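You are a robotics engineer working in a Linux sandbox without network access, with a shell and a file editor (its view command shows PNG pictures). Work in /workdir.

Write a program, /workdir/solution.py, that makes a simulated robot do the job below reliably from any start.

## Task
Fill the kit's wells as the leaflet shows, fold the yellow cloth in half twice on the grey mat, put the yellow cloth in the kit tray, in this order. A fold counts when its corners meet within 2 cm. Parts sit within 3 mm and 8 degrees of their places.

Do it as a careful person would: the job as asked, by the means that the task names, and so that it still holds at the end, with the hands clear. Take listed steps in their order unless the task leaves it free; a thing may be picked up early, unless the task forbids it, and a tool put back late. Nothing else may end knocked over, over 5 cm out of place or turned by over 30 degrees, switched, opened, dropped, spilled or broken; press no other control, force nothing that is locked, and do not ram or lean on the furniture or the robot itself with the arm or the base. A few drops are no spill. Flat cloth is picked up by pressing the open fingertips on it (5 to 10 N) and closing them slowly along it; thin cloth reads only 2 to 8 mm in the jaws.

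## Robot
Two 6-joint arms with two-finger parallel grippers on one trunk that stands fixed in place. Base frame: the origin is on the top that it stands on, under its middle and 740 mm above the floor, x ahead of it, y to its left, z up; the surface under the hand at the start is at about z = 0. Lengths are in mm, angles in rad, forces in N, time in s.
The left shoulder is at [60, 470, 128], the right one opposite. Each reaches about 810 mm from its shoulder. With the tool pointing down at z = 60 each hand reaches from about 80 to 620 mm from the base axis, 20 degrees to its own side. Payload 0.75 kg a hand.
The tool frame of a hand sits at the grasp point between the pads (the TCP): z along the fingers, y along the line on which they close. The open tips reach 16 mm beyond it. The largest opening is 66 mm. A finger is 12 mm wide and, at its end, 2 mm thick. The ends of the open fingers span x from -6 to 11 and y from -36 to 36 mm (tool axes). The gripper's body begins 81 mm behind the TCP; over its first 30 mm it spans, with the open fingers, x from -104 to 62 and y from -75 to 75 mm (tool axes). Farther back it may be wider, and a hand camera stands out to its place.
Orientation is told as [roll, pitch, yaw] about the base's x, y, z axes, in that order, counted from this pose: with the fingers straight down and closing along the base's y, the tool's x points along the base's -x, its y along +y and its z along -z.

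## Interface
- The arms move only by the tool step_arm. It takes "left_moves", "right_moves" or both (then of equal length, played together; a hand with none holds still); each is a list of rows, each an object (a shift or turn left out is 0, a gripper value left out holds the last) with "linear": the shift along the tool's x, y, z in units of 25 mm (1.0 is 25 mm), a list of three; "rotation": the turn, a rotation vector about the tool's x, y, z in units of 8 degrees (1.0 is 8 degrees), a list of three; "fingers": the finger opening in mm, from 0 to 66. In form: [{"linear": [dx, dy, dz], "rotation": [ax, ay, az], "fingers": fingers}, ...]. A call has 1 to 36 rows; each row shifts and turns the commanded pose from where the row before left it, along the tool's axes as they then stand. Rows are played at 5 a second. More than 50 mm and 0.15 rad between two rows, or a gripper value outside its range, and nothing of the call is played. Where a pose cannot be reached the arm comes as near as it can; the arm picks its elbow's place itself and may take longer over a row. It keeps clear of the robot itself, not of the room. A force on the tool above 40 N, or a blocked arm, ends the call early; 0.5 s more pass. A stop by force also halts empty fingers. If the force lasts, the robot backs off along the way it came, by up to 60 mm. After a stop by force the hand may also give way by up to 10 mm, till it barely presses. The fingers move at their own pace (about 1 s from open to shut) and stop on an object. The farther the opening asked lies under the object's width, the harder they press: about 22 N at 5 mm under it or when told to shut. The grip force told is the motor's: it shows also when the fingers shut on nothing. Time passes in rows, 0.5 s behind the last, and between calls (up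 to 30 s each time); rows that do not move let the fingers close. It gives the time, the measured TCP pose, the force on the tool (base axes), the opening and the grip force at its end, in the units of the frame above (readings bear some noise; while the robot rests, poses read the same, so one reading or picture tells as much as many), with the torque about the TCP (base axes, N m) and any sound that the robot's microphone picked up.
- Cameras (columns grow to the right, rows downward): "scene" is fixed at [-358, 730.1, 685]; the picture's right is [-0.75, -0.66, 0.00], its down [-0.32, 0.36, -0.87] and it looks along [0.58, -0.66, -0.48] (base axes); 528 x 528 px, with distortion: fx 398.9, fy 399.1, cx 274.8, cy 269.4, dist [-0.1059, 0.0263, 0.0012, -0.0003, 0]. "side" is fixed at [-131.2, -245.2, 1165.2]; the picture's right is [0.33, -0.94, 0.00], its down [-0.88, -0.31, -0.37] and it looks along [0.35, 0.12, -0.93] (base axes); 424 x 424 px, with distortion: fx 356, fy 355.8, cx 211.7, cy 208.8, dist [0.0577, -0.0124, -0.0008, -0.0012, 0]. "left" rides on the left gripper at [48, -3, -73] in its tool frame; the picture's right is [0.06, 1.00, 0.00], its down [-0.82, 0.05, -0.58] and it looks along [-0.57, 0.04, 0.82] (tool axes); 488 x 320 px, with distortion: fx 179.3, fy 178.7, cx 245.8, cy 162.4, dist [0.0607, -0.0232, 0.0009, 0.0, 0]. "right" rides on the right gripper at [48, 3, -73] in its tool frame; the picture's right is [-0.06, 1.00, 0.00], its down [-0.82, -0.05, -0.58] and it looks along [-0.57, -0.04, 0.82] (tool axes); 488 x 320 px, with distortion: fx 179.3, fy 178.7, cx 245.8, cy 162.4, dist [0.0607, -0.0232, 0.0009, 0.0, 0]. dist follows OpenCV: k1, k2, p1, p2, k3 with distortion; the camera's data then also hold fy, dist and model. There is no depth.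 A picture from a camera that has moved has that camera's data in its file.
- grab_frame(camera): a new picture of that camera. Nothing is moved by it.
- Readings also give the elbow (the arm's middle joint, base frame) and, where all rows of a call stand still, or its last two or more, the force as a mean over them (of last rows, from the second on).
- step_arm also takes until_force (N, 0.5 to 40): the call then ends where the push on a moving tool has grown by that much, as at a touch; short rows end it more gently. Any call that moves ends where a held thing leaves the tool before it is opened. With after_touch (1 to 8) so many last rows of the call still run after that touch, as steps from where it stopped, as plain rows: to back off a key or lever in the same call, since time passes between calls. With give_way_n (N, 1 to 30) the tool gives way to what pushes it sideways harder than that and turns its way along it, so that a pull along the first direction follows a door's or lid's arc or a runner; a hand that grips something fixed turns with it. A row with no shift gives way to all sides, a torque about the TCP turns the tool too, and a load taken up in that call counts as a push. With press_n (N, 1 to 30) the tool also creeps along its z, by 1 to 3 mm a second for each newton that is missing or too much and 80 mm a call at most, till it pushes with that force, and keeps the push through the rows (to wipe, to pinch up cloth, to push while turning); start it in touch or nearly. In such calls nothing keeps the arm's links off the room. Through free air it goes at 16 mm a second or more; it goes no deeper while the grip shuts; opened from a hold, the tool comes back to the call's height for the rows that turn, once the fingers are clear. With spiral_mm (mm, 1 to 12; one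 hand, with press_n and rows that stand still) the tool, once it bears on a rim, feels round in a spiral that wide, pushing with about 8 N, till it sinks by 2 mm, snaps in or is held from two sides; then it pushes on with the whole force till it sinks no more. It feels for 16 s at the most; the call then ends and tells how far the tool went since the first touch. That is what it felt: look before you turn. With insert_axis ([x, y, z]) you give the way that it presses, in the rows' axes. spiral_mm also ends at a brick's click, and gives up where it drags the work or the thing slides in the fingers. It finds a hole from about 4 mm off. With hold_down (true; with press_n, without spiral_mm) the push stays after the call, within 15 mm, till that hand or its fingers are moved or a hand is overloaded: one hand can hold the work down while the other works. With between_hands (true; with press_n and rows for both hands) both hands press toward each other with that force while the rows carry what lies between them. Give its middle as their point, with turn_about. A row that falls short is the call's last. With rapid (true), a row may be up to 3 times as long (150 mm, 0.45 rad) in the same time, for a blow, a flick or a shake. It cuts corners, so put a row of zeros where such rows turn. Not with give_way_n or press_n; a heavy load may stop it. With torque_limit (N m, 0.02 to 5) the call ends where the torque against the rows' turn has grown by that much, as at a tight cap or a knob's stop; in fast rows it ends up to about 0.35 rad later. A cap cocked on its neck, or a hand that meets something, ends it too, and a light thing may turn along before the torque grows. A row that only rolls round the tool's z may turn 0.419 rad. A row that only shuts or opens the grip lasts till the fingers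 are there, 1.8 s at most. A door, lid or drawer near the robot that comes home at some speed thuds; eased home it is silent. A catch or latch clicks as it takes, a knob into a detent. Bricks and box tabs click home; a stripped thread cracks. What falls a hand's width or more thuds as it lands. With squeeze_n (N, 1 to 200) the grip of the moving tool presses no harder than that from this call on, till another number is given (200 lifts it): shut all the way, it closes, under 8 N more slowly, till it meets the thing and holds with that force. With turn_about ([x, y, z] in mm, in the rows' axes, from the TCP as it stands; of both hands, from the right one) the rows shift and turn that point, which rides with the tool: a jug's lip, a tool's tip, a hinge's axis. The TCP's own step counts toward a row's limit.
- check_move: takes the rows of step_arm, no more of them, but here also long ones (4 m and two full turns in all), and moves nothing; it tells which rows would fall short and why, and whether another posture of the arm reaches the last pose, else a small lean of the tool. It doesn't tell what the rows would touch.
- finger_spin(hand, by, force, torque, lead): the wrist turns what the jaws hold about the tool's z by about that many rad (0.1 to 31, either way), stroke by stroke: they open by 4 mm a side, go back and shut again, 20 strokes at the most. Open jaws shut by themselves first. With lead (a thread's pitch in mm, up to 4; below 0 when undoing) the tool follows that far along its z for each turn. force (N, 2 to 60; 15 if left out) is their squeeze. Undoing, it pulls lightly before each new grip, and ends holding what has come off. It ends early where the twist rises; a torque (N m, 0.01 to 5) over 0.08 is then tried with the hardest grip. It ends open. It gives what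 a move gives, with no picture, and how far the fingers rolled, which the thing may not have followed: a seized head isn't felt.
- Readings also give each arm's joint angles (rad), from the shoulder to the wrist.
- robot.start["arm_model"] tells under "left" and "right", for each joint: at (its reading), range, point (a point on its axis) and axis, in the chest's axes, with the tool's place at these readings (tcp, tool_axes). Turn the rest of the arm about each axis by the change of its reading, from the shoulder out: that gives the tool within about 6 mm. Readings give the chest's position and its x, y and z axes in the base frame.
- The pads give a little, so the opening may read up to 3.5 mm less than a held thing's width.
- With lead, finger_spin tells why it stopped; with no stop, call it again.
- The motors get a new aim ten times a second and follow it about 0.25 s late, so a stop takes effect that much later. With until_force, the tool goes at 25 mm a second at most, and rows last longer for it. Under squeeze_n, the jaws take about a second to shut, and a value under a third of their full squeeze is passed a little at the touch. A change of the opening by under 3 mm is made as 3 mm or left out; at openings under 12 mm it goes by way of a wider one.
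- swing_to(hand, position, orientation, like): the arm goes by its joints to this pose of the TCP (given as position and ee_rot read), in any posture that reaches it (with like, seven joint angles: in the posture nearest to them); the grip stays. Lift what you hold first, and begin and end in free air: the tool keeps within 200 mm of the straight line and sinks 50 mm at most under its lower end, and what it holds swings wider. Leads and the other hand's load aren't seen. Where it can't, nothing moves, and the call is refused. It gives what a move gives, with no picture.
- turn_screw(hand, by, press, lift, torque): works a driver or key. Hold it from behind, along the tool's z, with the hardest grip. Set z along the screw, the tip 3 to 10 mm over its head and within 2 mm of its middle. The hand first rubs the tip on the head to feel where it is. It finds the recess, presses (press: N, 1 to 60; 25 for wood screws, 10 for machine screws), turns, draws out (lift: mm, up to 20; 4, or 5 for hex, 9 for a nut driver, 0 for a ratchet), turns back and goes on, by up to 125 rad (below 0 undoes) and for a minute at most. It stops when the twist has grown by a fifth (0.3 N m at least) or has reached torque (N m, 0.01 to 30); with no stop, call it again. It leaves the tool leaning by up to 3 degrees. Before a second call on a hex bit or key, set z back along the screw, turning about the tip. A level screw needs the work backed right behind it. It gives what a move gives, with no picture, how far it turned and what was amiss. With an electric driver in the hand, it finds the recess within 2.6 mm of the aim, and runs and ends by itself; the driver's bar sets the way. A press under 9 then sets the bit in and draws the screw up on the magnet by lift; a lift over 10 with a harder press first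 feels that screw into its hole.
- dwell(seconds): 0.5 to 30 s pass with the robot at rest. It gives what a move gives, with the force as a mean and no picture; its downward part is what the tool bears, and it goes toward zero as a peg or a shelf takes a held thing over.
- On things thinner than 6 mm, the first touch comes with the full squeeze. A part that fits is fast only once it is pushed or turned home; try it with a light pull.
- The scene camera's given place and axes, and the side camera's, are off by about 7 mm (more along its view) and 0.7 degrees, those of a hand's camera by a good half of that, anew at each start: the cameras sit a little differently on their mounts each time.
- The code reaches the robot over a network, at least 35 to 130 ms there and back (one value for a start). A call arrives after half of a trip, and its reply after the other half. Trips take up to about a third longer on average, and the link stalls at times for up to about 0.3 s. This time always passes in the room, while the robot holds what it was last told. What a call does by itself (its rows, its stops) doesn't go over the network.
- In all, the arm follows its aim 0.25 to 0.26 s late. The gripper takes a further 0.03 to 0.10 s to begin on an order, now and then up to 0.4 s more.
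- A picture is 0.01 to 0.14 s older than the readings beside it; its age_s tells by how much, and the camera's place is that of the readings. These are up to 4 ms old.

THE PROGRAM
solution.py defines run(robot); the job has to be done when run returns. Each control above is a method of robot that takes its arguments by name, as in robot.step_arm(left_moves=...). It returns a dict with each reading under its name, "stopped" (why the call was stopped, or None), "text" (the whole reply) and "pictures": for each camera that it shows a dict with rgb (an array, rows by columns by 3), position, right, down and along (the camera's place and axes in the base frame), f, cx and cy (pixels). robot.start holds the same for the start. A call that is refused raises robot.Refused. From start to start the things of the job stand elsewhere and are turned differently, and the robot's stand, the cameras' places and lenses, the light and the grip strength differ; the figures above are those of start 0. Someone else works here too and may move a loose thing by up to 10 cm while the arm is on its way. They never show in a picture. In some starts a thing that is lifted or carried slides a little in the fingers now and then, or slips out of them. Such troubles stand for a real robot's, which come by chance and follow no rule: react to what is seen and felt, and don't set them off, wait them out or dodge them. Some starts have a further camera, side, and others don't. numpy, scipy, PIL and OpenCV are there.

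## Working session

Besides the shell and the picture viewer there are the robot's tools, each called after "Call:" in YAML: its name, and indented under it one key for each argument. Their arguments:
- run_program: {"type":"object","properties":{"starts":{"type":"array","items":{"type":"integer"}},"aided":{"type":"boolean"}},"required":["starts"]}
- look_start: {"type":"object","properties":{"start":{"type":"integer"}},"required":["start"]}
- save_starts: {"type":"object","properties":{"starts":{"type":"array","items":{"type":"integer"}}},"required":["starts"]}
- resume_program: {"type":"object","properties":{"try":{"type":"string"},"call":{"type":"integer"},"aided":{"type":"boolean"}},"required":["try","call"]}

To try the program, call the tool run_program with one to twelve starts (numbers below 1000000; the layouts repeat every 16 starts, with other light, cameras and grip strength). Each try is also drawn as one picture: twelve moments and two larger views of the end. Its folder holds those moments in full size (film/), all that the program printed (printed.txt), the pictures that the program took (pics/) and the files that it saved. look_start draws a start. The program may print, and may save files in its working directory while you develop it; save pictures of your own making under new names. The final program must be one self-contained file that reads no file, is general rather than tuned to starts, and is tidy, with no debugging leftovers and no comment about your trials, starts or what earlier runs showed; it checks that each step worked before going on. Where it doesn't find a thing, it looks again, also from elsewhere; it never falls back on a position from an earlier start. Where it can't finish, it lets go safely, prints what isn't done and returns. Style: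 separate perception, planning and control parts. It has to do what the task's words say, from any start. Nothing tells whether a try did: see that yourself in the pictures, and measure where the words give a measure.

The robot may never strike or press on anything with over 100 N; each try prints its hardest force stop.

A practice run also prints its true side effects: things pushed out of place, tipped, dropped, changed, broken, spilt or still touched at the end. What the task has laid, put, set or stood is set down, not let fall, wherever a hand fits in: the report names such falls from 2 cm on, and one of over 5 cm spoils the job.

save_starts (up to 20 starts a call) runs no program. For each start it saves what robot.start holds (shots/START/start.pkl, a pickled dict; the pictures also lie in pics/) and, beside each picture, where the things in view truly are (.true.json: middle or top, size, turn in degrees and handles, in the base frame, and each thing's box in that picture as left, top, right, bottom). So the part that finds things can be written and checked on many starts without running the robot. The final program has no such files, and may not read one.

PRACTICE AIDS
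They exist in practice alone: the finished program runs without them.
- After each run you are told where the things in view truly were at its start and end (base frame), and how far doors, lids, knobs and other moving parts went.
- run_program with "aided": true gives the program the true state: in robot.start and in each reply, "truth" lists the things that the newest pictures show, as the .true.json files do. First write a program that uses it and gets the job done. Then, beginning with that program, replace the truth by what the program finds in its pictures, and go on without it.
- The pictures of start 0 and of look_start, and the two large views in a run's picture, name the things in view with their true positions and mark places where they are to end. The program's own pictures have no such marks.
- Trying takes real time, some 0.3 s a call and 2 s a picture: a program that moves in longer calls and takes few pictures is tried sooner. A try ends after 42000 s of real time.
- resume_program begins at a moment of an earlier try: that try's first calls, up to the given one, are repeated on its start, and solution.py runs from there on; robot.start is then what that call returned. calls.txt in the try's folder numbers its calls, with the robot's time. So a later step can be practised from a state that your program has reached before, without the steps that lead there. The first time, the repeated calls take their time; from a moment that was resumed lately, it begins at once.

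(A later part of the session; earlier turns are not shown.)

View /tmp/s.png

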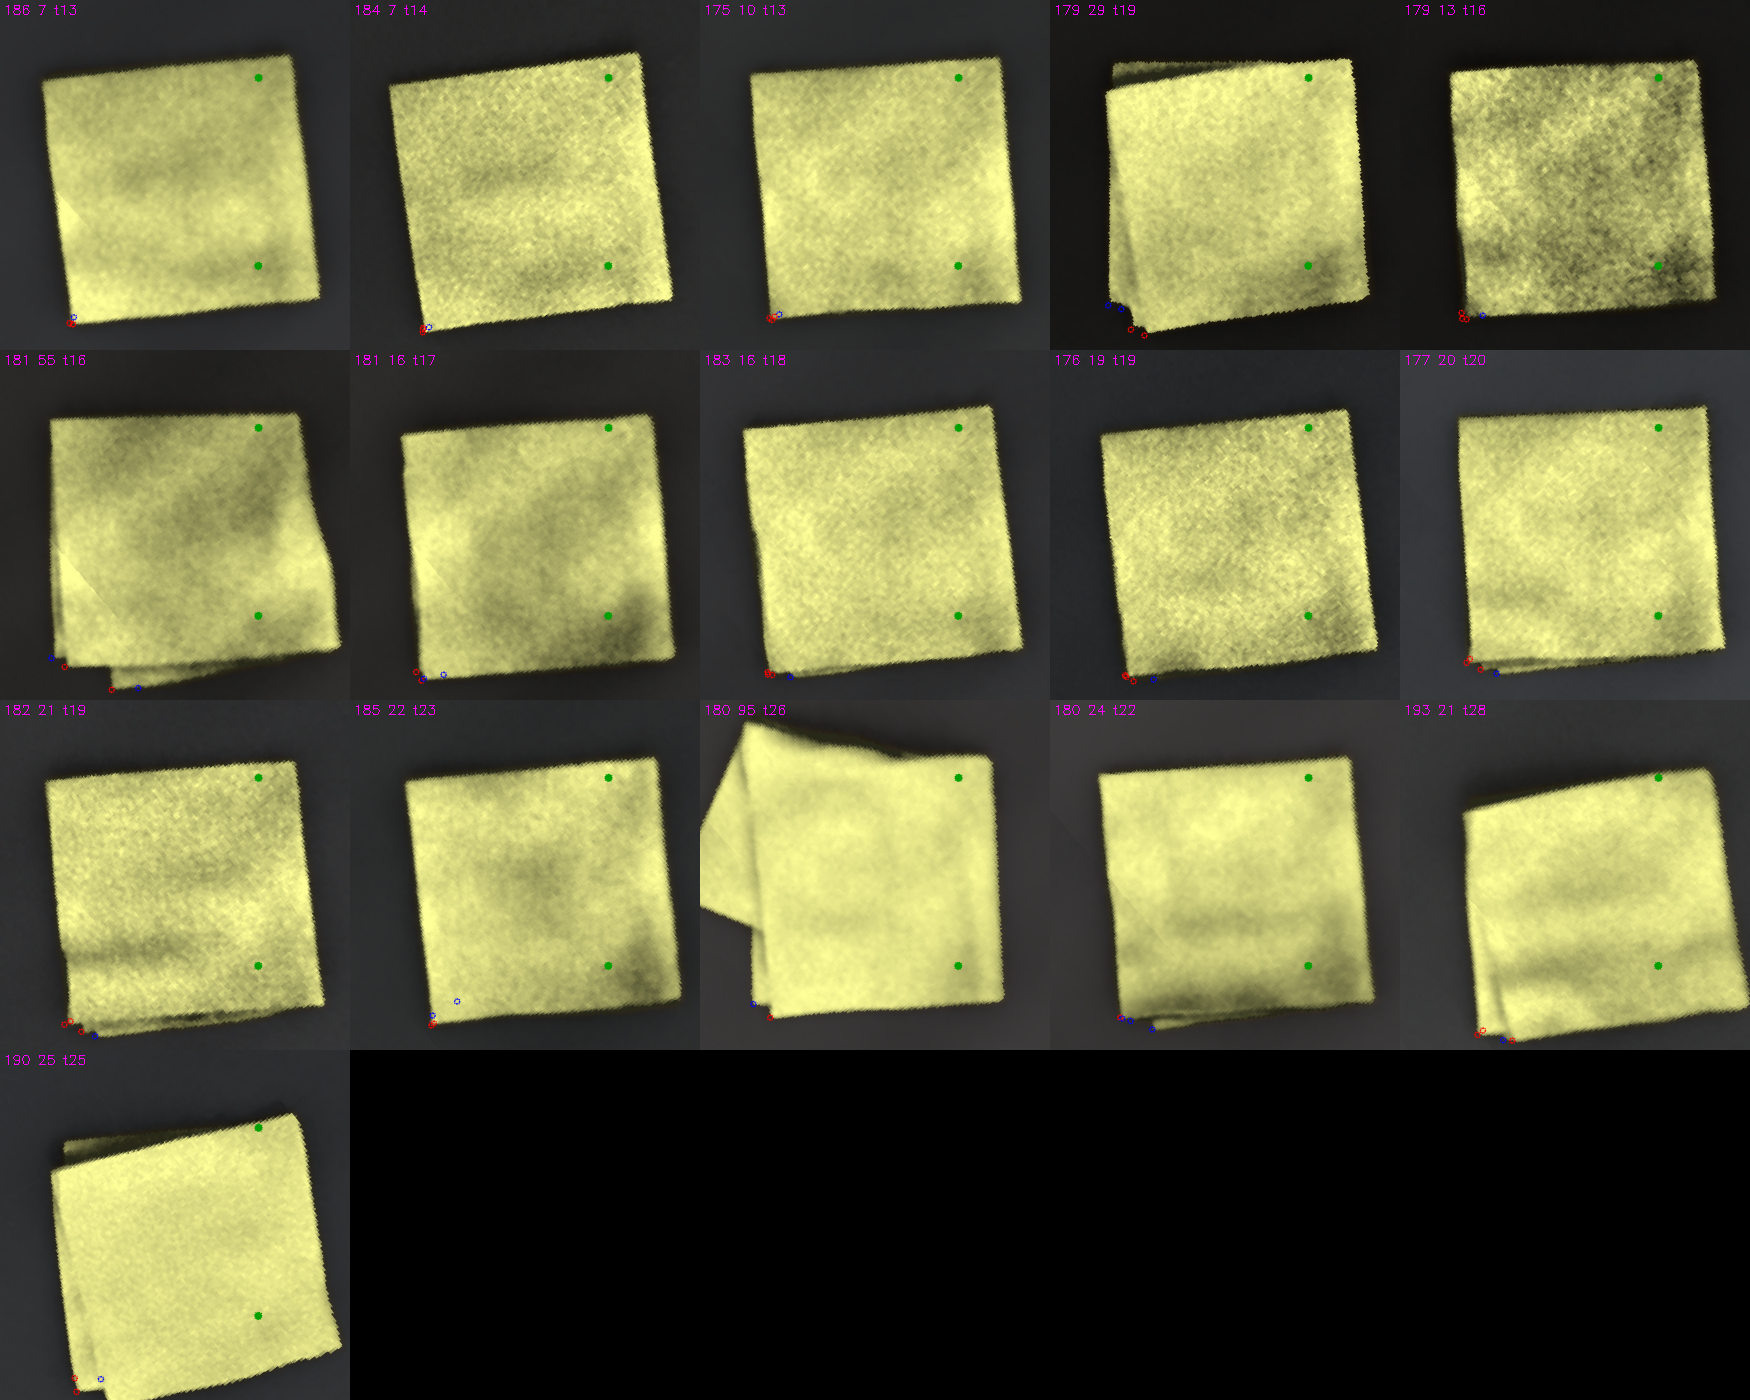

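```bash
cd /workdir && wc -l src/*.py && cat src/45_find_cloth.py
```

```text
   254 src/10_geometry.py
    55 src/20_parts.py
   217 src/30_views.py
   201 src/35_scene.py
   133 src/40_find_parts.py
   167 src/45_find_cloth.py
   225 src/50_paths.py
   443 src/55_cloth_plans.py
   273 src/60_control.py
   150 src/65_grips.py
    49 src/80_job.py
   168 src/82_kit.py
   108 src/84_cloth.py
  2443 total


# ======================================================================================
# Perception: the cloth
# ======================================================================================

# The forms that the cloth takes in turn, and for each the least and the greatest lengths of its sides, its greatest skew in
# degrees and the greatest stray of its outline.
SHEET, STRIP, PACKET = range(3)
FORMS = {SHEET: (286, 312, 4, 10.5), STRIP: ([138, 138, 280, 280], [156, 156, 312, 312], 5, 14), PACKET: (134, 164, 4.5, 8.7)}


@dataclass(eq=False)
class Corner:
    """A corner of the cloth's outline: its tip, the way into it, how much it looks like one of the cloth's own, and its place on the outline."""
    tip: np.ndarray
    inward: np.ndarray
    merit: float
    place: int


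class Outline:
    """The outline of the cloth within a square round a spot, each place as the views from most nearly above show it."""

    def __init__(self, views, scene, spot, half, cell, height=1.5):
        self.origin, count = at_height(spot, height) - [half, half, 0], int(2 * half / cell)
        axis = (np.arange(count) + 0.5) * cell - 0.5
        points = self.origin + np.stack(np.meshgrid(axis, axis, [0]), -1)[:, :, 0]
        values, weights = [], []
        for view in views:
            pixels, sight = view.project(points).astype(np.float32), points - view.pose.p
            values.append(cv2.remap(view.yellowness, pixels, None, cv2.INTER_LINEAR))
            weights.append(view.lookup(view.hidden, pixels)[1] * (300 * sight[..., 2] / norm(sight) ** 2) ** 16)
        best = np.max(weights, 0)
        value = np.average(values, 0, np.array(weights) + 1e-30)
        value[(best == 0) | (abs(scene.leaflet.inverse()(points)) < LEAFLET_HALF + 9 * Z).all(-1)] = 0
        size = (int(count * cell),) * 2
        self.unseen = cv2.copyMakeBorder(cv2.resize(np.uint8(best == 0), size)[1:-1, 1:-1], 1, 1, 1, 1, cv2.BORDER_CONSTANT, value=1)
        sheen = (value > 0.18) & (abs(scene.mat.inverse()(points)) < MAT_HALF + [-8, -8, 99]).all(-1)
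        value = np.maximum(value, 0.6 * cv2.erode(np.uint8(sheen), np.ones((3, 3)), iterations=int(4 / cell)))
        mask = np.uint8(cv2.resize(value.astype(np.float32), size, interpolation=cv2.INTER_CUBIC) > 0.45)
        contours = cv2.findContours(mask, cv2.RETR_EXTERNAL, cv2.CHAIN_APPROX_NONE)[0]
        contour = max(contours, key=cv2.contourArea, default=np.zeros((1, 1, 2), np.int32))
        self.area = cv2.contourArea(contour)
        self.mask = cv2.drawContours(np.zeros_like(mask), [contour], 0, 1, -1)
        self.centre = self.origin * [1, 1, 0] + np.r_[np.argwhere(self.mask).mean(0)[::-1], 0]
        self.points = self.origin * [1, 1, 0] + self.evened(contour[::-1, 0])
        self.sure = self.at(cv2.dilate(self.unseen, np.ones((7, 7))), self.points) == 0

    @staticmethod
    def evened(contour):
        """Points 1 mm apart on a closed line of cells."""
        line = gaussian_filter1d(contour.astype(float), 1, axis=0, mode="wrap")
        line = np.r_[line, line[:1]]
        run = np.r_[0, np.cumsum(norm(np.diff(line, axis=0)))]
        steps = np.arange(0, max(run[-1], 1))
        return np.c_[np.interp(steps, run, line[:, 0]), np.interp(steps, run, line[:, 1]), 0 * steps]

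    def at(self, image, points):
        cells = np.clip(np.rint(points - self.origin).astype(int), 0, len(image) - 1)
        return image[cells[..., 1], cells[..., 0]]

    def along(self, place, steps):
        return self.points[(place + np.asarray(steps)) % len(self.points)]

    def corners(self):
        """The outline's outward corners, anticlockwise: the sharp ones, and those whose tip is tucked in."""
        places, found = np.arange(len(self.points)), []
        for step, corner_at in ((12, self.sharp_corner), (40, self.blunt_corner)):
            ahead, behind = (unit(self.along(places, sign * step) - self.points) for sign in (1, -1))
            opening = np.arctan2(np.cross(ahead, behind)[:, 2], (ahead * behind).sum(1)) % (2 * np.pi)
            sharpest = (opening == minimum_filter1d(opening, 7 + 2 * step, mode="wrap")) & (opening < 150 * DEG)
            found += map(corner_at, np.flatnonzero(sharpest & minimum_filter1d(self.sure, 31, mode="wrap")))
        kept = []
        for corner in sorted(found, key=lambda corner: -corner.merit):
            if all(norm(self.points[corner.place] - self.points[other.place]) > 28 for other in kept):
                kept.append(corner)
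        return sorted(kept, key=lambda corner: corner.place)

    def outer_corners(self):
        """Four different corners that lie far out along the diagonals, anticlockwise from the near right one; the cloth's own go first."""
        ways = heading((np.arange(4) - 1.5) * np.pi / 2)
        corners = self.corners() + [self.sharp_corner(place) for place in (self.points @ ways.T).argmax(0)]
        tips = np.array([corner.tip for corner in corners])
        merits = tips @ ways.T + [[50 * corner.merit] for corner in corners]
        fours = itertools.product(*np.argsort(-merits, 0)[:5].T)
        return [corners[index] for index in max(fours, key=lambda four: merits[four, range(4)].sum() - 1e3 * (pdist(tips[list(four)]) < 30).sum())]

    def arms_at(self, place, first, last):
        """The outline's two stretches on either side of a place: their middles and ways, the angle between them and how crooked they are."""
        arms = np.array([self.along(place, sign * np.arange(first, last)) for sign in (1, -1)])
        half = (last - first) // 2
        middles, ways = arms.mean(1), unit(arms[:, half:].mean(1) - arms[:, :half].mean(1))
        angle = np.arctan2(np.cross(*ways)[2], ways[0] @ ways[1]) % (2 * np.pi)
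        return middles, ways, angle, abs(np.cross(arms - middles[:, None], ways[:, None])[..., 2]).mean()

    def sharp_corner(self, place):
        middles, ways, angle, crooked = self.arms_at(place, 4, 27)
        blunt = abs(np.cross(self.points[place] - middles, ways)[:, 2]).mean()
        merit = np.exp(-((angle - 88 * DEG) / (30 * DEG)) ** 2 - (crooked / 0.8) ** 2 - (blunt / 3.5) ** 2)
        return Corner(self.points[place], unit(ways.sum(0)), merit, place)

    def blunt_corner(self, place):
        middles, ways, angle, crooked = self.arms_at(place, 30, 90)
        if abs(angle - 88 * DEG) > 45 * DEG:
            return self.sharp_corner(place)
        tip = middles[0] + ways[0] * np.cross(middles[1] - middles[0], ways[1])[2] / np.sin(angle)
        merit = 0.6 * np.exp(-((angle - 85 * DEG) / (30 * DEG)) ** 2 - (crooked / 2) ** 2 - (norm(self.points - tip).min() / 25) ** 2)
        return Corner(tip, unit(ways.sum(0)), merit, place) if merit > 0.1 else self.sharp_corner(place)

    def edge(self, first, second):
        """The outline from one corner on to another."""
        return np.r_[[first.tip], self.along(first.place, np.arange(30, (second.place - first.place) % len(self.points) - 29)), [second.tip]]

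    def foothold(self, tip, inner, gap):
        """The place nearest to a corner at which both fingertips, open by gap along inner, stand on the cloth; None if there is none."""
        axes = np.array([inner, np.cross(Z, inner)])
        steps = grid(np.arange(10, 75, 1.5), np.arange(-54, 55, 1.5))
        feet = np.r_[[(-gap / 2 - 7, 0)], grid([-gap / 2, gap / 2], [-13, 13])] @ axes
        steps = steps[self.at(self.mask, tip + steps[:, None] @ axes + feet).all(1)]
        return tip + steps[(abs(steps) @ [2.5, 1]).argmin()] @ axes if len(steps) else None

    def side_line(self, start, end):
        """The straight line, in homogeneous form, that fits the outline between two of its corners."""
        x, y, _ = placed(*start[:2], bearing(end - start)).inverse()(self.points).T
        near = self.points[(abs(y) < 25) & (x > 15) & (x < norm(end - start) - 15)]
        along_x, along_y, x, y = cv2.fitLine(np.float32(np.r_[near, [start, end]][:, :2]), cv2.DIST_HUBER, 0, 0.01, 0.001).ravel().astype(float)
        return np.cross([x, y, 1], [along_x, along_y, 0])

    def quad(self, way):
        """The points in which the lines of the four sides meet, anticlockwise, the first side running most nearly in this way."""
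        turn = cv2.minAreaRect(self.points[:, :2].astype(np.float32))[2] * DEG
        tips = self.points[(self.points @ heading(turn + (np.arange(4) + 0.5) * np.pi / 2).T).argmax(0)]
        lines = np.array([self.side_line(*ends) for ends in zip(tips, np.roll(tips, -1, 0))])
        meets = np.cross(np.roll(lines, 1, 0), lines)
        tips = np.nan_to_num(meets / (meets[:, 2:] + 1e-9)) * [1, 1, 0]
        return np.roll(tips, -(unit(np.roll(tips, -1, 0) - tips) @ way).argmax(), 0)

    def long_way(self, toward):
        """The way in which the quad's longer sides run, the one of the two that leads more toward another."""
        tips = self.quad(X)
        along = unit(max(tips[[1, 2]].sum(0) - tips[[0, 3]].sum(0), tips[[2, 3]].sum(0) - tips[[0, 1]].sum(0), key=norm))
        return along * np.sign(along @ toward)

    def shape(self):
        """The lengths of the quad's sides from the shortest up, how far its corners are from square, and how far the outline strays from it."""
        tips = self.quad(X)
        sides = np.roll(tips, -1, 0) - tips
        beyond = np.cross(self.points[:, None] - tips, unit(sides))[..., 2]
        return np.sort(norm(sides)), np.arcsin(abs((unit(sides) * np.roll(unit(sides), 1, 0)).sum(1)).max()), abs(beyond.max(1)).max()

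    def has_form(self, form, slack=0.0):
        """Whether the outline is that of the cloth lying in this form, to within some slack."""
        sides, skew, stray = self.shape()
        least, most, most_skew, most_stray = FORMS[form]
        return (sides > np.subtract(least, slack)).all() and (sides < most).all() and skew < (most_skew + slack / 4) * DEG and stray < most_stray + slack

    def lies_in_bay(self, tray):
        x, y, _ = tray.inverse()(self.points).T
        return -TRAY_RIM[0] < x.min() and x.max() < FOAM_FRONT + 8 and abs(y).max() < TRAY_RIM[1]

    def has_moved(self, view):
        """Whether a view shows bare table well inside the outline."""
        inside = np.argwhere(cv2.erode(self.mask, np.ones((21, 21)))[::4, ::4])[:, ::-1] * 4
        values, seen = view.lookup(view.yellowness, view.project(self.origin + np.c_[inside, np.zeros(len(inside))]))
        LOG("bare", seen.sum(), (values[seen] < 0.12).sum())
        return (values[seen] < 0.12).sum() > 25 + 0.03 * seen.sum()
```

```bash
cd /workdir && cat src/84_cloth.py
```

```text
# ======================================================================================
# The job: the cloth
# ======================================================================================

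class Cloth:
    """Opens and folds the cloth and lays it in the tray, judging from its outline after each move what has to come next."""

    FORM_AFTER = {"pull": SHEET, "spread away": SHEET, "spread near": SHEET, "first fold": STRIP, "peel": STRIP, "second fold": PACKET}
    MOST_MOVES = 60

    def __init__(self, driver, scene, outline):
        self.driver, self.scene, self.outline = driver, scene, outline
        self.grips, self.planner = Grips(driver, scene), ClothPlanner(driver.arms, scene)
        self.form, self.spoilt, self.made, self.left_at = SHEET, False, [], []
        self.moves_left = self.MOST_MOVES
        self.look(outline.centre)

    def fold_twice(self):
        self.work_till(lambda: self.form == PACKET and not self.spoilt)

    def stow(self):
        """Lays the packet in the tray, and tells whether its folds have held."""
        self.work_till(lambda: self.spoilt or self.outline.lies_in_bay(self.scene.tray))
        return not self.spoilt

    def work_till(self, is_done):
        failures, shifted = 0, False
        while self.moves_left:
            self.moves_left -= 1
            moves = list(itertools.islice(self.planner.next_moves(self.outline, self.form, self.spoilt, self.made, self.left_at), failures + 1))
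            if not moves:
                if self.spoilt or self.form == SHEET:
                    raise Unfinished("the hands can't get at the cloth")
                self.spoilt = True
                continue
            move, spot = moves[-1], self.outline.centre
            LOG("MOVE", move.kind, round(merit_of(move.sweeps)), {n: (s.poses[0](TIP), np.round(s.poses[0].R[:, 2] * 100), np.round(s.poses[-1].R[:, 2] * 100)) for n, s in move.sweeps.items()})
            try:
                self.grips.approach(move.sweeps)
                shifted = not shifted and any(self.outline.has_moved(self.driver.look(name)) for name in move.sweeps)
                if not shifted:
                    self.make(move)
                    failures, spot = 0, move.middle
            except Hindered as reason:
                LOG("HINDERED", reason)
                failures += 1
            self.look(spot)
            self.spoilt = self.form != SHEET and (self.spoilt or not self.outline.has_form(self.form))
            if is_done():
                return
        raise Unfinished("the cloth doesn't come to lie as it should")

    def make(self, move):
        try:
            self.grips.drag(move) if move.is_drag else self.grips.lay(move)
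        except Hindered:
            self.grips.give_up(move.sweeps)
            raise
        self.form = self.FORM_AFTER.get(move.kind, self.form)
        self.made = [move.kind] if self.spoilt else self.made + [move.kind]
        self.left_at = [move.sweeps[name].poses[-1](TIP) for name in sorted(move.sweeps)]

    def look(self, spot):
        """Finds the cloth's outline round a spot; looks on where it goes out of sight, and elsewhere if it isn't there."""
        views, elsewhere, unsure = [], list(SEARCH_SPOTS), 0
        while unsure < 3:
            name = "right" if spot[1] < -100 else "left"
            self.grips.park(OTHER[name])
            for pose in cloth_lookouts(self.driver.arms[name], spot, {SHEET: 150, STRIP: 90}.get(self.form, 70)):
                with contextlib.suppress(Hindered):
                    self.driver.swing(self.scene, name, pose, FULL_GAP)
                views.append(self.driver.look(name))
            self.outline = Outline(views, self.scene, spot, 400, 2)
            if self.outline.area < 0.05 * CLOTH_SIDE ** 2:
                if not elsewhere:
                    raise Unfinished("the cloth can't be found")
                spot, views = elsewhere.pop(), []
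            elif self.outline.sure.mean() > 0.97:
                break
            else:
                spot, unsure = self.outline.points[~self.outline.sure].mean(0), unsure + 1
        LOOKED(self, len(views))


# ======================================================================================
# The job as a whole
# ======================================================================================

def run(robot):
    driver, undone = Driver(robot), ["fill the wells", "fold the cloth twice", "put the folded cloth in the tray"]
    try:
        scene, outline = survey(driver)
        kit = Kit(driver, scene)
        kit.fill()
        undone.pop(0)
        cloth, stowed = Cloth(driver, scene, outline), False
        while not stowed:
            cloth.fold_twice()
            kit.check_tray()
            stowed = cloth.stow()
        print("Done: the wells are filled, and the cloth is folded twice and lies in the tray.")
    except Exception as reason:
        LOG(__import__("traceback").format_exc())
        print(f"Not done: {', '.join(undone)}.  Reason: {reason}.")
        with contextlib.suppress(robot.Refused):
            driver.retire()
```

```bash
cd /workdir && cat src/55_cloth_plans.py
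```

```text
# ======================================================================================
# Planning: sweeps with the cloth
# ======================================================================================

# How a hand may lean: about the line on which its fingers close, and toward the inner finger.
LEVEL_LEANS = grid([0, -7, 7, -14, 14, -21, 21, -28, 28], [0]) * DEG
FREE_LEANS = np.r_[grid([0, -7, 7, -14, 14, -21, 21, -28, 28, -38, 38, -50, 50], [0]), grid([0, -14, 14, -28, 28, -42, 42], [-18, 18]),
                   grid([0, -20, 20, -38, 38], [-38, 38])] * DEG
HOVER = 90.0
RELEASE_GAP, DRAW_OFF, PACKET_DRAW = 13.0, 24.0, 14.0
IMPOSSIBLE = -500


@dataclass
class Stop:
    """A place that the fingertips pass and the way from them in which the inner finger lies.

    The hand may turn from that way by play.  If it is to be level, both fingertips are equally high, unless a tilt lowers the outer one.
    """
    point: np.ndarray
    inner: np.ndarray
    play: float = 0.0
    level: bool = False
    tilt: float = 0.0


@dataclass
class Sweep:
    """The tool poses of one hand from its pinch to its release; side is that of the inner finger along the tool's y."""
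    poses: list
    surfaces: list
    side: int
    gap: float
    merit: float


def rate(room, ease=1.0):
    """What it costs to have this little room round an arm, and this little ease in its joints."""
    return room - 16 + 30 * np.minimum(ease - 0.3, 0) - 1e3 * ((room < 2) | (ease < 0.04))


class Choices:
    """All ways in which a hand can stand at each of its stops, and how good they are by room and reach."""

    def __init__(self, arm, scene, stops, gap, side):
        self.side, self.gap, self.stages = side, gap, []
        for stop in stops:
            body = tips = hand_points(gap if stop is stops[0] else 8)
            if stop is stops[-1] and self.stages:
                body = np.r_[body, hand_points(RELEASE_GAP + 5)[::2] - side * DRAW_OFF * Y]
            leans = FREE_LEANS if self.stages and not stop.level else LEVEL_LEANS
            stances = np.array([(*lean, turn) for lean in leans for turn in {0, -stop.play, stop.play}])
            yaw = bearing(side * stop.inner) - np.pi / 2
            poses = [tool_pose(stop.point, yaw + turn, pitch, side * (stop.tilt - toward)) * Pose(-TIP) for pitch, toward, turn in stances]
            lowest = 0.1 if self.stages else stop.point[2] + 0.1
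            poses = [pose.shifted(max(lowest - pose(tips)[:, 2].min(), 0) * Z) for pose in poses]
            joints = np.array([arm.joints(pose) for pose in poses])
            ease = np.array([arm.margin(q) for q in joints])
            kept = np.flatnonzero(ease >= min(0.04, ease.max()))
            poses, surfaces = [poses[index] for index in kept], np.float32([arm.surfaces(q, body) for q in joints[kept]])
            merit = rate(self.room(scene, surfaces), ease[kept]) - 5 * norm(stances[kept] * [1, 1.5, 3])
            if not self.stages:
                above = [arm.joints(pose.shifted(HOVER * Z)) for pose in poses]
                merit += rate(self.room(scene, np.array([arm.surfaces(q, body) for q in above])), np.array([arm.margin(q) for q in above])) / 2
                merit -= 20 * stances[kept, 0] ** 2
            good = np.argsort(-merit)[:40]
            self.stages.append(([poses[index] for index in good], joints[kept][good], surfaces[good], merit[good], stances[kept, 0][good]))

    @staticmethod
    def room(scene, surfaces):
        return room_for(scene, np.maximum(surfaces[:, 0], [-np.inf, -np.inf, 0]))

    def best(self, stiffness, others=None):
        """The best sweep, if twisting the cloth costs stiffness and the other arm has these surfaces at the stops."""
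        totals, trails, last = np.zeros(1), [[]], None
        for index, (_, joints, surfaces, merit, pitches) in enumerate(self.stages):
            if others is not None:
                merit = merit + rate(room_beside(others[index], surfaces))
            table = totals[:, None] + merit
            if last is not None:
                steps = abs(last[0][:, None] - joints)[..., 3:].max(-1)
                table = table - 6 * steps - 1e3 * (steps > 2.6) - stiffness * abs(last[1][:, None] - pitches)
            totals, trails, last = table.max(0), [trails[before] + [choice] for choice, before in enumerate(table.argmax(0))], (joints, pitches)
        chosen = list(zip(self.stages, trails[totals.argmax()]))
        return Sweep([stage[0][choice] for stage, choice in chosen], [stage[2][choice] for stage, choice in chosen],
                     self.side, self.gap, totals.max())


def merit_of(sweeps):
    return sum(sweep.merit for sweep in sweeps.values())


def best_sweeps(arms, scene, stops, gap, stiffness):
    """The best way to take one hand, or both together, through their stops, leaning as room and reach need."""
    choices = {name: [Choices(arms[name], scene, own, gap, side) for side in (1, -1)] for name, own in stops.items()}

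    def best(name, others=None):
        return max((choice.best(stiffness, others) for choice in choices[name]), key=lambda sweep: sweep.merit)

    alone = {name: best(name) for name in stops}
    if len(stops) == 1 or merit_of(alone) < IMPOSSIBLE:
        return alone
    plans = []
    for first, second in itertools.permutations(stops):
        plan = {first: best(first, [[stop.point + np.outer(np.arange(0, 240, 20), Z)] * 2 for stop in stops[second]])}
        for name, other in ((second, first), (first, second), (second, first)):
            plan[name] = best(name, plan[other].surfaces)
        plans.append(plan)
    return max(plans, key=merit_of)


def is_clear_between(arms, scene, sweeps):
    """Whether there is room and reach on the legs from stop to stop too."""
    paths = joint_paths(arms, {name: sweep.poses for name, sweep in sweeps.items()}, 200)
    surfaces = {name: np.array([arms[name].surfaces(q, hand_points(8)) for q in path]) for name, path in paths.items()}
    if len(sweeps) == 2 and min(room_beside(*pair) for pair in zip(*surfaces.values())) <= 0:
        return False
    return all(Choices.room(scene, surfaces[name]).min() > 0 and min(map(arms[name].margin, path)) > -0.1 for name, path in paths.items())


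def plan_sweeps(arms, scene, stops, gap, stiffness=0.0):
    """The sweeps through the stops; None if there is no room or reach for them."""
    for part in ({name: own[:1] for name, own in stops.items()}, stops):
        sweeps = best_sweeps(arms, scene, part, gap, stiffness)
        if merit_of(sweeps) < IMPOSSIBLE:
            return None
    if not is_clear_between(arms, scene, sweeps):
        LOG("not clear between")
        return None
    return sweeps


# ======================================================================================
# Planning: what to do with the cloth
# ======================================================================================

SPREAD_GAP, FOLD_GAP, ARCH_GAP, STOW_GAP = 42, 44, 62, 38
ARCH_DRAW, ARCH_HEIGHTS, ARCH_INSETS = 45, {"right": 22, "left": 13}, {"right": 14, "left": 18}
# How far from the packet's free end the inner finger stands to clasp its fold, and the tilt that takes the outer one under it.
CLASP_REACH, CLASP_TILT = 130, 10 * DEG
# Where the folded edge is laid, the best place first, and the way there: x in that place's frame, z, and a swerve in degrees.
STRIP_PLACES = [placed(x, y, -37 * DEG) * Pose(50 * X) for x, y in ((210, 112), (212, 124), (198, 112), (200, 126), (225, 124))]
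STRIP_WAY = [(-178, 155, 0), (-158, 129, 0), (-113, 117, 0), (-22, 26, 0), (0, 7, 0)]
PACKET_PLACES = [placed(x, y, yaw * DEG) for x, y, yaw in ((182, 58, -128), (190, 55, -135), (172, 72, -135), (195, 70, -128), (172, 58, -150))]
PACKET_WAY = [(-190, 155, -20), (-170, 129, -20), (-133, 116, 0), (-48, 25, 0), (-30, 11, 0), (0, 9, 0)]
BEHIND_FOLD = -57 * X
OPENING_PLACE = np.array([230.0, 140.0, 0.0])


@dataclass
class Move:
    """Something to do with the cloth: the hands' sweeps, where its middle will lie then, and how hard the fingertips press at first."""
    kind: str
    sweeps: dict
    middle: np.ndarray
    force: float

    @property
    def is_drag(self):
        """Whether the cloth is only drawn over the table, from one stop to another."""
        return all(len(sweep.poses) == 2 for sweep in self.sweeps.values())

    @property
    def summit(self):
        """The number of the highest stop, at which the cloth is left a moment to come to rest."""
        return int(np.argmax([pose(TIP)[2] for pose in next(iter(self.sweeps.values())).poses]))


def turning(start, end, share):
    return heading(bearing(start) + share * wrap(bearing(end) - bearing(start)))


def line_across(start, end):
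    """A frame midway between two points with its y toward the second, and half their distance."""
    return placed(*(start + end)[:2] / 2, bearing(np.cross(end - start, Z))), norm(end - start) / 2


def middle_line(outline, way):
    """The same for the line that halves the cloth across this way."""
    tips = outline.quad(way)
    return line_across(*(tips[[0, 3]] + tips[[1, 2]]) / 2)


def gate_of(scene):
    """A frame in the gap between the mast and the nearest part in its well, with its x on the way into the tray's bay."""
    part = min(PARTS, key=lambda part: norm(scene.tray(part.well.p)))
    well = at_height(scene.tray(part.well.p), 0)
    return line_across(ROBOT_FOOTPRINTS[0][2] * unit(well), well - part.radius * unit(well))[0]


def edge_options(outline, creased):
    """Pairs of corners to lift the cloth by, anticlockwise, those first that are likeliest to be the ends of one of its edges.

    Each comes with whether that is sure, which it isn't near the creased places.
    """
    corners, options = outline.corners(), []
    merits = {corner: corner.merit * all(norm((corner.tip - place)[:2]) > 70 for place in creased) for corner in corners}
    for first, second in itertools.permutations(corners, 2):
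        edge, way = outline.edge(first, second), unit(second.tip - first.tip)
        if len(edge) <= len(outline.points) / 2 and 225 < norm(second.tip - first.tip) < 345:
            passed = max([c.merit for c in corners if 0 < (c.place - first.place) % len(outline.points) < len(edge) + 30], default=0)
            bow = abs(np.cross(edge - first.tip, way)[:, 2]).max()
            straight, whole = np.exp(-(bow / 30) ** 2), np.exp(-((norm(np.diff(edge, axis=0)).sum() - CLOTH_SIDE) / 30) ** 2)
            sure = min(merits[first], merits[second]) > 0.45 + 0.2 * way[1] and bow < 24 and whole > 0.5
            options.append((merits[first] + merits[second] + straight + whole - 0.5 * passed + sure * (3 - way[1] / 2), first, second, sure))
    return [option[1:] for option in sorted(options, key=lambda option: -option[0])]


def spread_stops(pinches, place):
    """Stops that lift the cloth till it hangs from both hands, and lay it out along a frame's x, with the held edge tucked in at its origin."""
    way = np.sign(place.R[0, 0])
    ends = np.array([pinches[name].point for name in ("right", "left")])
    across, half, stops = unit(ends[1] - ends[0]), norm(ends[1] - ends[0]) / 2, {}
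    inner = np.sign(pinches["left"].inner @ np.cross(across, Z)) * way * place.R[:, 0]
    path = [(-268, 300), (-258, 240), (-215, 218), (-113, 105), (-40, 25), (0, 6)]
    for name, side in (("right", -1), ("left", 1)):
        pinch = pinches[name]
        halfway = (ends.mean(0) + place(path[0][0] * X)) / 2 + side * (half - 3) * turning(across, way * place.R[:, 1], 0.5)
        stops[name] = [pinch, Stop(pinch.point - side * 3 * across + 70 * Z, pinch.inner, 20 * DEG),
                       Stop(halfway + 220 * Z, turning(pinch.inner, inner, 0.5), 20 * DEG)]
        stops[name] += [Stop(place([x, way * side * half, z]), inner) for x, z in path]
    return stops


def folding_stops(line, spots, place, way):
    """Stops that pinch the cloth at spots along a frame's y, lift it till its halves hang together, and lay it down by a way to a place.

    Its free end brushes the table in passing and so trails flat, and the rest comes down drawn tight.
    With a swerve the left hand starts farther back, turned by that angle about the right one, and so brushes longer.
    """
    stops = {}
    for name, y in spots.items():
        slack = y - np.sign(y)
        stops[name] = [Stop(line(y * Y), -line.R[:, 0]), Stop(line([0, slack, 153]), -line.R[:, 0])]
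        for x, z, swerve in way:
            frame = place * placed(x, spots["right"], swerve * DEG)
            stops[name].append(Stop(frame([0, slack - spots["right"], z]), -frame.R[:, 0], level=z < 30))
    return stops


def skimming(layers):
    """How far above the table the fingertips begin to feel for the top one of so many layers."""
    return (1.5 + 2 * layers) * Z if layers else 0 * Z


def in_a_row(made, kind):
    return len(list(itertools.takewhile(lambda move: move.startswith(kind), made[::-1])))


class ClothPlanner:
    """Gives the moves for which there is room and reach, the best first."""

    def __init__(self, arms, scene):
        self.arms, self.scene = arms, scene
        far_edge = grid([132], np.linspace(-170, 170, 12), [5])
        squares = [placed(x, 165, 0) for x in range(255, 210, -5)]
        self.square = next((square for square in squares if room_for(scene, square(far_edge)) > 10), squares[-1])

    def next_moves(self, outline, form, spoilt, made, left_at):
        """Moves that bring the job on from a form of the cloth, or undo it if it is spoilt.

        made lists the kinds of move so far, and left_at is where the fingers last let go.
        """
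        if spoilt:
            is_strip = outline.shape()[0][-1] > 0.75 * CLOTH_SIDE
            yield from self.openings(outline) if is_strip else self.peels(outline)
            yield from self.shifts(outline, OPENING_PLACE)
        elif form != SHEET:
            yield from self.second_folds(outline) if form == STRIP else self.stows(outline)
            yield from self.shifts(outline, (STRIP_PLACES if form == STRIP else PACKET_PLACES)[0](BEHIND_FOLD))
        elif outline.has_form(SHEET, np.clip(1.5 * (len(made) - 12), 0, 12)):
            yield from self.first_folds(outline)
        if spoilt or form == SHEET:
            yield from self.opening_moves(outline, made, left_at)

    def opening_moves(self, outline, made, left_at):
        pulled, slid, share = in_a_row(made, "pull"), in_a_row(made, "slide"), outline.area / CLOTH_SIDE ** 2
        if (in_a_row(made, "spread") and share > 0.75) or (0 < slid < 3 and share < 0.95):
            way = 1 if made[-1].endswith("near") else -1
            for sign in (1, -1):
                yield from itertools.islice(self.unrollings(outline, sign * way), 1)
        pulls = self.pulls(outline, left_at[-1] if pulled else np.inf)
        if len(made) < 2 or (share > 0.9 and pulled < 4):
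            yield from itertools.islice(pulls, 1)
        doubled = share < 0.7 and any(kind.startswith("spread") for kind in made)
        for first, second, sure in edge_options(outline, [] if pulled or slid else left_at)[:5]:
            if (sure and share > 0.4) or pulled >= (3 if doubled else 5):
                LOG("EDGE", sure, [(c.tip[:2], WHICH(c)) for c in (first, second)])
                yield from itertools.islice(self.spreads(outline, [first.tip, second.tip], 2 * doubled if sure else 3), 1)
        yield from pulls

    def moves(self, kind, stops, middle, gap, force, stiffness=20):
        """The move through these stops, or none if it can't be made."""
        sweeps = plan_sweeps(self.arms, self.scene, stops, gap, stiffness)
        return [Move(kind, sweeps, middle, force)] if sweeps else []

    def drags(self, kind, point, shift, middle):
        """Moves that draw a point of the cloth along under the shut fingertips of either hand."""
        for name, yaw in itertools.product(self.arms, np.array([0, 90, 45, -45]) * DEG):
            yield from self.moves(kind, {name: [Stop(place, heading(yaw), level=True) for place in (point, point + shift)]}, middle, 0, 6)

    def lies_free(self, points, margin):
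        """Whether these points are on the mat and clear of all things."""
        return room_for(self.scene, points + margin * Z) > margin and (abs(self.scene.mat.inverse()(points)[:, :2]) <= MAT_HALF[:2] + 1).all()

    def pull_options(self, outline, last):
        """Corners and shifts to draw them outward by, those first that take up most slack and leave the cloth nearest to its place."""
        corners, options = outline.outer_corners(), []
        for index, corner in enumerate(corners):
            others = np.roll([other.tip for other in corners], -index, 0)[1:]
            spans, full = norm(corner.tip - others), (CLOTH_SIDE - 4) * np.sqrt([1, 2, 1])
            ways = unit(np.linspace(unit(corner.tip - others[0]), unit(corner.tip - others[2]), 9))
            for shift in (ways[:, None] * np.arange(30, 340, 15)[:, None]).reshape(-1, 3):
                goal = corner.tip + shift
                drawn = norm(goal - others)
                tips = np.r_[[goal], goal + np.minimum(drawn, full)[:, None] * unit(others - goal)]
                taken_up = np.minimum(drawn - spans, np.maximum(np.minimum(4 * (full - spans - 6), 1.2 * (full - spans) + 30), 0))
                merit = taken_up @ [1, 0.5, 1] * (0.6 + 0.4 * corner.merit) * (0.4 if norm(corner.tip - last) < 60 else 1)
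                (x, y, _), middle = self.square.inverse()([goal, tips.mean(0)])
                merit -= norm(middle * [1, 0.6, 0]) ** 2 / 60 + (abs(x) - 0.75 * abs(y)) ** 2 / 80 + 0.05 * norm(shift)
                if x < 146 and y < 222:
                    options.append((merit, corner, shift, tips))
        for _, corner, shift, tips in sorted(options, key=lambda option: -option[0]):
            trail = np.r_[np.linspace(tips, np.roll(tips, 1, 0), 12).reshape(-1, 3), np.linspace(corner.tip, tips[0], 12)]
            if room_for(self.scene, trail + 6 * Z) > 6 and self.lies_free(tips[:1], 6):
                yield corner, shift

    def pulls(self, outline, last):
        """Moves that draw a corner outward over the table."""
        for corner, shift in itertools.islice(self.pull_options(outline, last), 0, 90, 3):
            point = outline.foothold(corner.tip, corner.inward, 12)
            if point is not None:
                LOG("PULL", corner.tip, shift, WHICH(corner), round(norm(point - corner.tip)))
                yield from itertools.islice(self.drags("pull", point, shift, self.square(-20 * X)), 1)

    def shifts(self, outline, goal):
        """Moves that draw the folded cloth to a goal by its leading edge."""
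        shift = goal - outline.centre
        lead = outline.points[(unit(outline.points - outline.centre) @ shift).argmax()]
        return self.drags("shift", lead - 25 * unit(shift), shift, goal) if norm(shift) > 25 else []

    def spreads(self, outline, tips, layers):
        """Moves that lift the cloth by a pair of corners and lay it out, away from the robot or toward it.

        Where there may be several layers, they skim the top one, a little farther in.
        """
        inner = np.cross(Z, unit(tips[1] - tips[0]))
        points = [outline.foothold(tip, inner, SPREAD_GAP + 14 * bool(layers)) for tip in tips]
        if any(point is None for point in points) or norm(points[0] - points[1]) < 190:
            return
        options = [("spread away", ("right", "left"), placed(103, 0, 0))]
        options += [("spread near", ("left", "right"), placed(x, y, np.pi)) for x, y in ((-155, 40), (-145, 30), (-130, 30), (-120, 10))]
        for kind, names, place in options:
            pinches = {name: Stop(point + skimming(layers), inner, 15 * DEG * bool(layers)) for name, point in zip(names, points)}
            place = self.square * place
            if unit(pinches["left"].point - pinches["right"].point)[1] > -0.2:
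                yield from self.moves(kind, spread_stops(pinches, place), place(-130 * X), SPREAD_GAP, 0 if layers else 5, stiffness=0)

    def unrollings(self, outline, way):
        """Moves that draw the spread cloth away (way 1) or near (-1), so that a tuck in the trailing edge rolls out."""
        edge, _ = line_across(*outline.quad(way * X)[1:3])
        for shift in grid([65, 50], [0, 20, -20, 40, -40, 60, -60], [0]) @ edge.R.T:
            if self.lies_free(outline.points[::10] + shift, 4):
                stops = [Stop(edge(-25 * X) + step, edge.R[:, 1]) for step in (0, shift)]
                yield from self.moves("slide away" if way > 0 else "slide near", {"left": stops}, outline.centre + shift, 60, 6)

    def openings(self, outline):
        """Moves that spread a strip out again by the corners of its top layer."""
        along = outline.long_way(Y)
        left, right = outline.quad(np.cross(Z, along))[1:3]
        for inset in (26, 40, 12):
            yield from itertools.islice(self.spreads(outline, [left - inset * along, right + inset * along], 2), 1)

    def peels(self, outline):
        """Moves that skim the packet's top layer at its free end and draw it away from the fold, which so rolls open."""
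        gate, tray = gate_of(self.scene), self.scene.tray
        end = line_across(*outline.quad(gate.R[:, 0])[[0, 3]])[0]
        in_tray = (abs(tray.inverse()(end(42 * X))) < TRAY_RIM).all()
        start = end([42, 0, TRAY_FLOOR * in_tray]) + skimming(4)
        if in_tray:
            via = [Stop(gate([x, 0, 62]), gate.R[:, 0], 15 * DEG) for x in (40, -25)]
            options = [(via, gate * Pose(x * X)) for x in (-240, -210, -180)]
        else:
            ways = heading(np.array([80, 72, 88, 64, 96, 110]) * DEG)
            options = [([], placed(*(start + 310 * way)[:2], bearing(-way))) for way in ways if norm(start - OPENING_PLACE) < 140]
            options = [option for option in options if room_for(self.scene, option[1](grid(np.arange(-50, 300, 10), [-80, 80], [8]))) > 8]
        for via, place in options:
            stops = [Stop(start, end.R[:, 0], 15 * DEG), Stop(start + end.R @ [-15, 0, 38], end.R[:, 0], 15 * DEG)] + via
            stops += [Stop(place([x, 0, z]), place.R[:, 0], 15 * DEG) for x, z in ((-25, 45), (0, 10))]
            yield from self.moves("peel", {"right" if in_tray else "left": stops}, place(110 * X), SPREAD_GAP, 0)

    def first_folds(self, outline):
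        """Moves that pinch the flat cloth at both ends of its middle line, and lay it down as a strip."""
        line, half = middle_line(outline, X)
        for place in STRIP_PLACES:
            stops = folding_stops(line, {"right": 20 - half, "left": half - 20}, place, STRIP_WAY)
            yield from self.moves("first fold", stops, place(BEHIND_FOLD), FOLD_GAP, 8)

    def second_folds(self, outline):
        """Moves that pinch both layers of the strip at the ends of its middle line, and lay it down as a packet that faces the gate."""
        line, half = middle_line(outline, outline.long_way(gate_of(self.scene).R[:, 0]))
        for place in PACKET_PLACES:
            stops = folding_stops(line * Pose(ARCH_DRAW * Y), {"right": half - ARCH_INSETS["right"], "left": ARCH_INSETS["left"] - half}, place, PACKET_WAY)
            for name, (first, *_) in stops.items():
                stops[name][:1] = [Stop(first.point + shift, first.inner, level=True) for shift in (-ARCH_DRAW * line.R[:, 1], ARCH_HEIGHTS[name] * Z)]
            yield from self.moves("second fold", stops, place(BEHIND_FOLD), FOLD_GAP, 8)

    def stows(self, outline):
        """Moves that take the packet by its fold and draw it over the rim into the tray's bay, so low that it never hangs."""
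        gate, tray = gate_of(self.scene), self.scene.tray
        way = [Stop(gate([x, 0, z]), -gate.R[:, 0]) for x, z in ((-25, 53), (40, 58))]
        way += [Stop(tray(point), tray.R @ heading(turn * DEG), level=point[2] < 40) for point, turn in
                (((-42, 55, 58), 75), ((-38, -10, 48), 90), ((-34, -42, 30), 90), ((-32, -62, TRAY_FLOOR + 10), 90))]
        tips = outline.quad(gate.R[:, 0])
        back, edge = (tips[0] + tips[3]) / 2, line_across(*tips[1:3])[0]
        for deeper, force in ((0, 4), (2, 7), (10, 8)):
            point = edge([edge.inverse()(back)[0] + CLASP_REACH + STOW_GAP / 2 - deeper, 0, 0.5])
            point += self.scene.floor_at(point) * Z
            ahead = [stop for stop in way[:-3] if (stop.point - point) @ gate.R[:, 0] > 10] + way[-3:]
            stops = [Stop(point, -edge.R[:, 0], tilt=CLASP_TILT), Stop(point + edge.R @ [5, 0, 30], -edge.R[:, 0])] + ahead
            yield from self.moves("stow", {"right": stops}, at_height(tray(-32 * X), 0), STOW_GAP, force)


def cloth_lookouts(arm, spot, spread):
    """Tool poses from which a hand's camera sees the table round a spot, strip by strip, from as nearly above as it can."""
    toward = np.sign(arm.shoulder[1])
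    poses = []
    for x, y in np.array([(-0.45, 0.95), (0.45, 0.3), (-0.45, -0.3), (0.45, -0.95)]) * [spread, toward * spread]:
        target = at_height(spot, 0) + [x, y, 0]
        options = (gaze(arm, target + [0, toward * 70, height] + back * unit((arm.shoulder - target) * [1, 1, 0]), target, -toward * 90 * DEG)
                   for back in (0, 40, -40, 80, -80, 120, 170, 230, 300) for height in (330, 290))
        poses += itertools.islice((pose for pose in options if arm.margin(arm.joints(pose)) > 0.06), 1)
    return poses


def gaze(arm, eye, spot, yaw):
    """A tool pose with the camera at eye that has a spot in the part of its picture that the fingers leave free."""
    level = tool_pose([0, 0, 0], yaw).R
    sight, wanted = level @ unit([-0.25, 0, 1]), unit(spot - eye)
    R = rotation(unit(np.cross(sight, wanted)) * np.arccos(sight @ wanted)) @ level
    return Pose(eye - R @ arm.mount.p, R)
```

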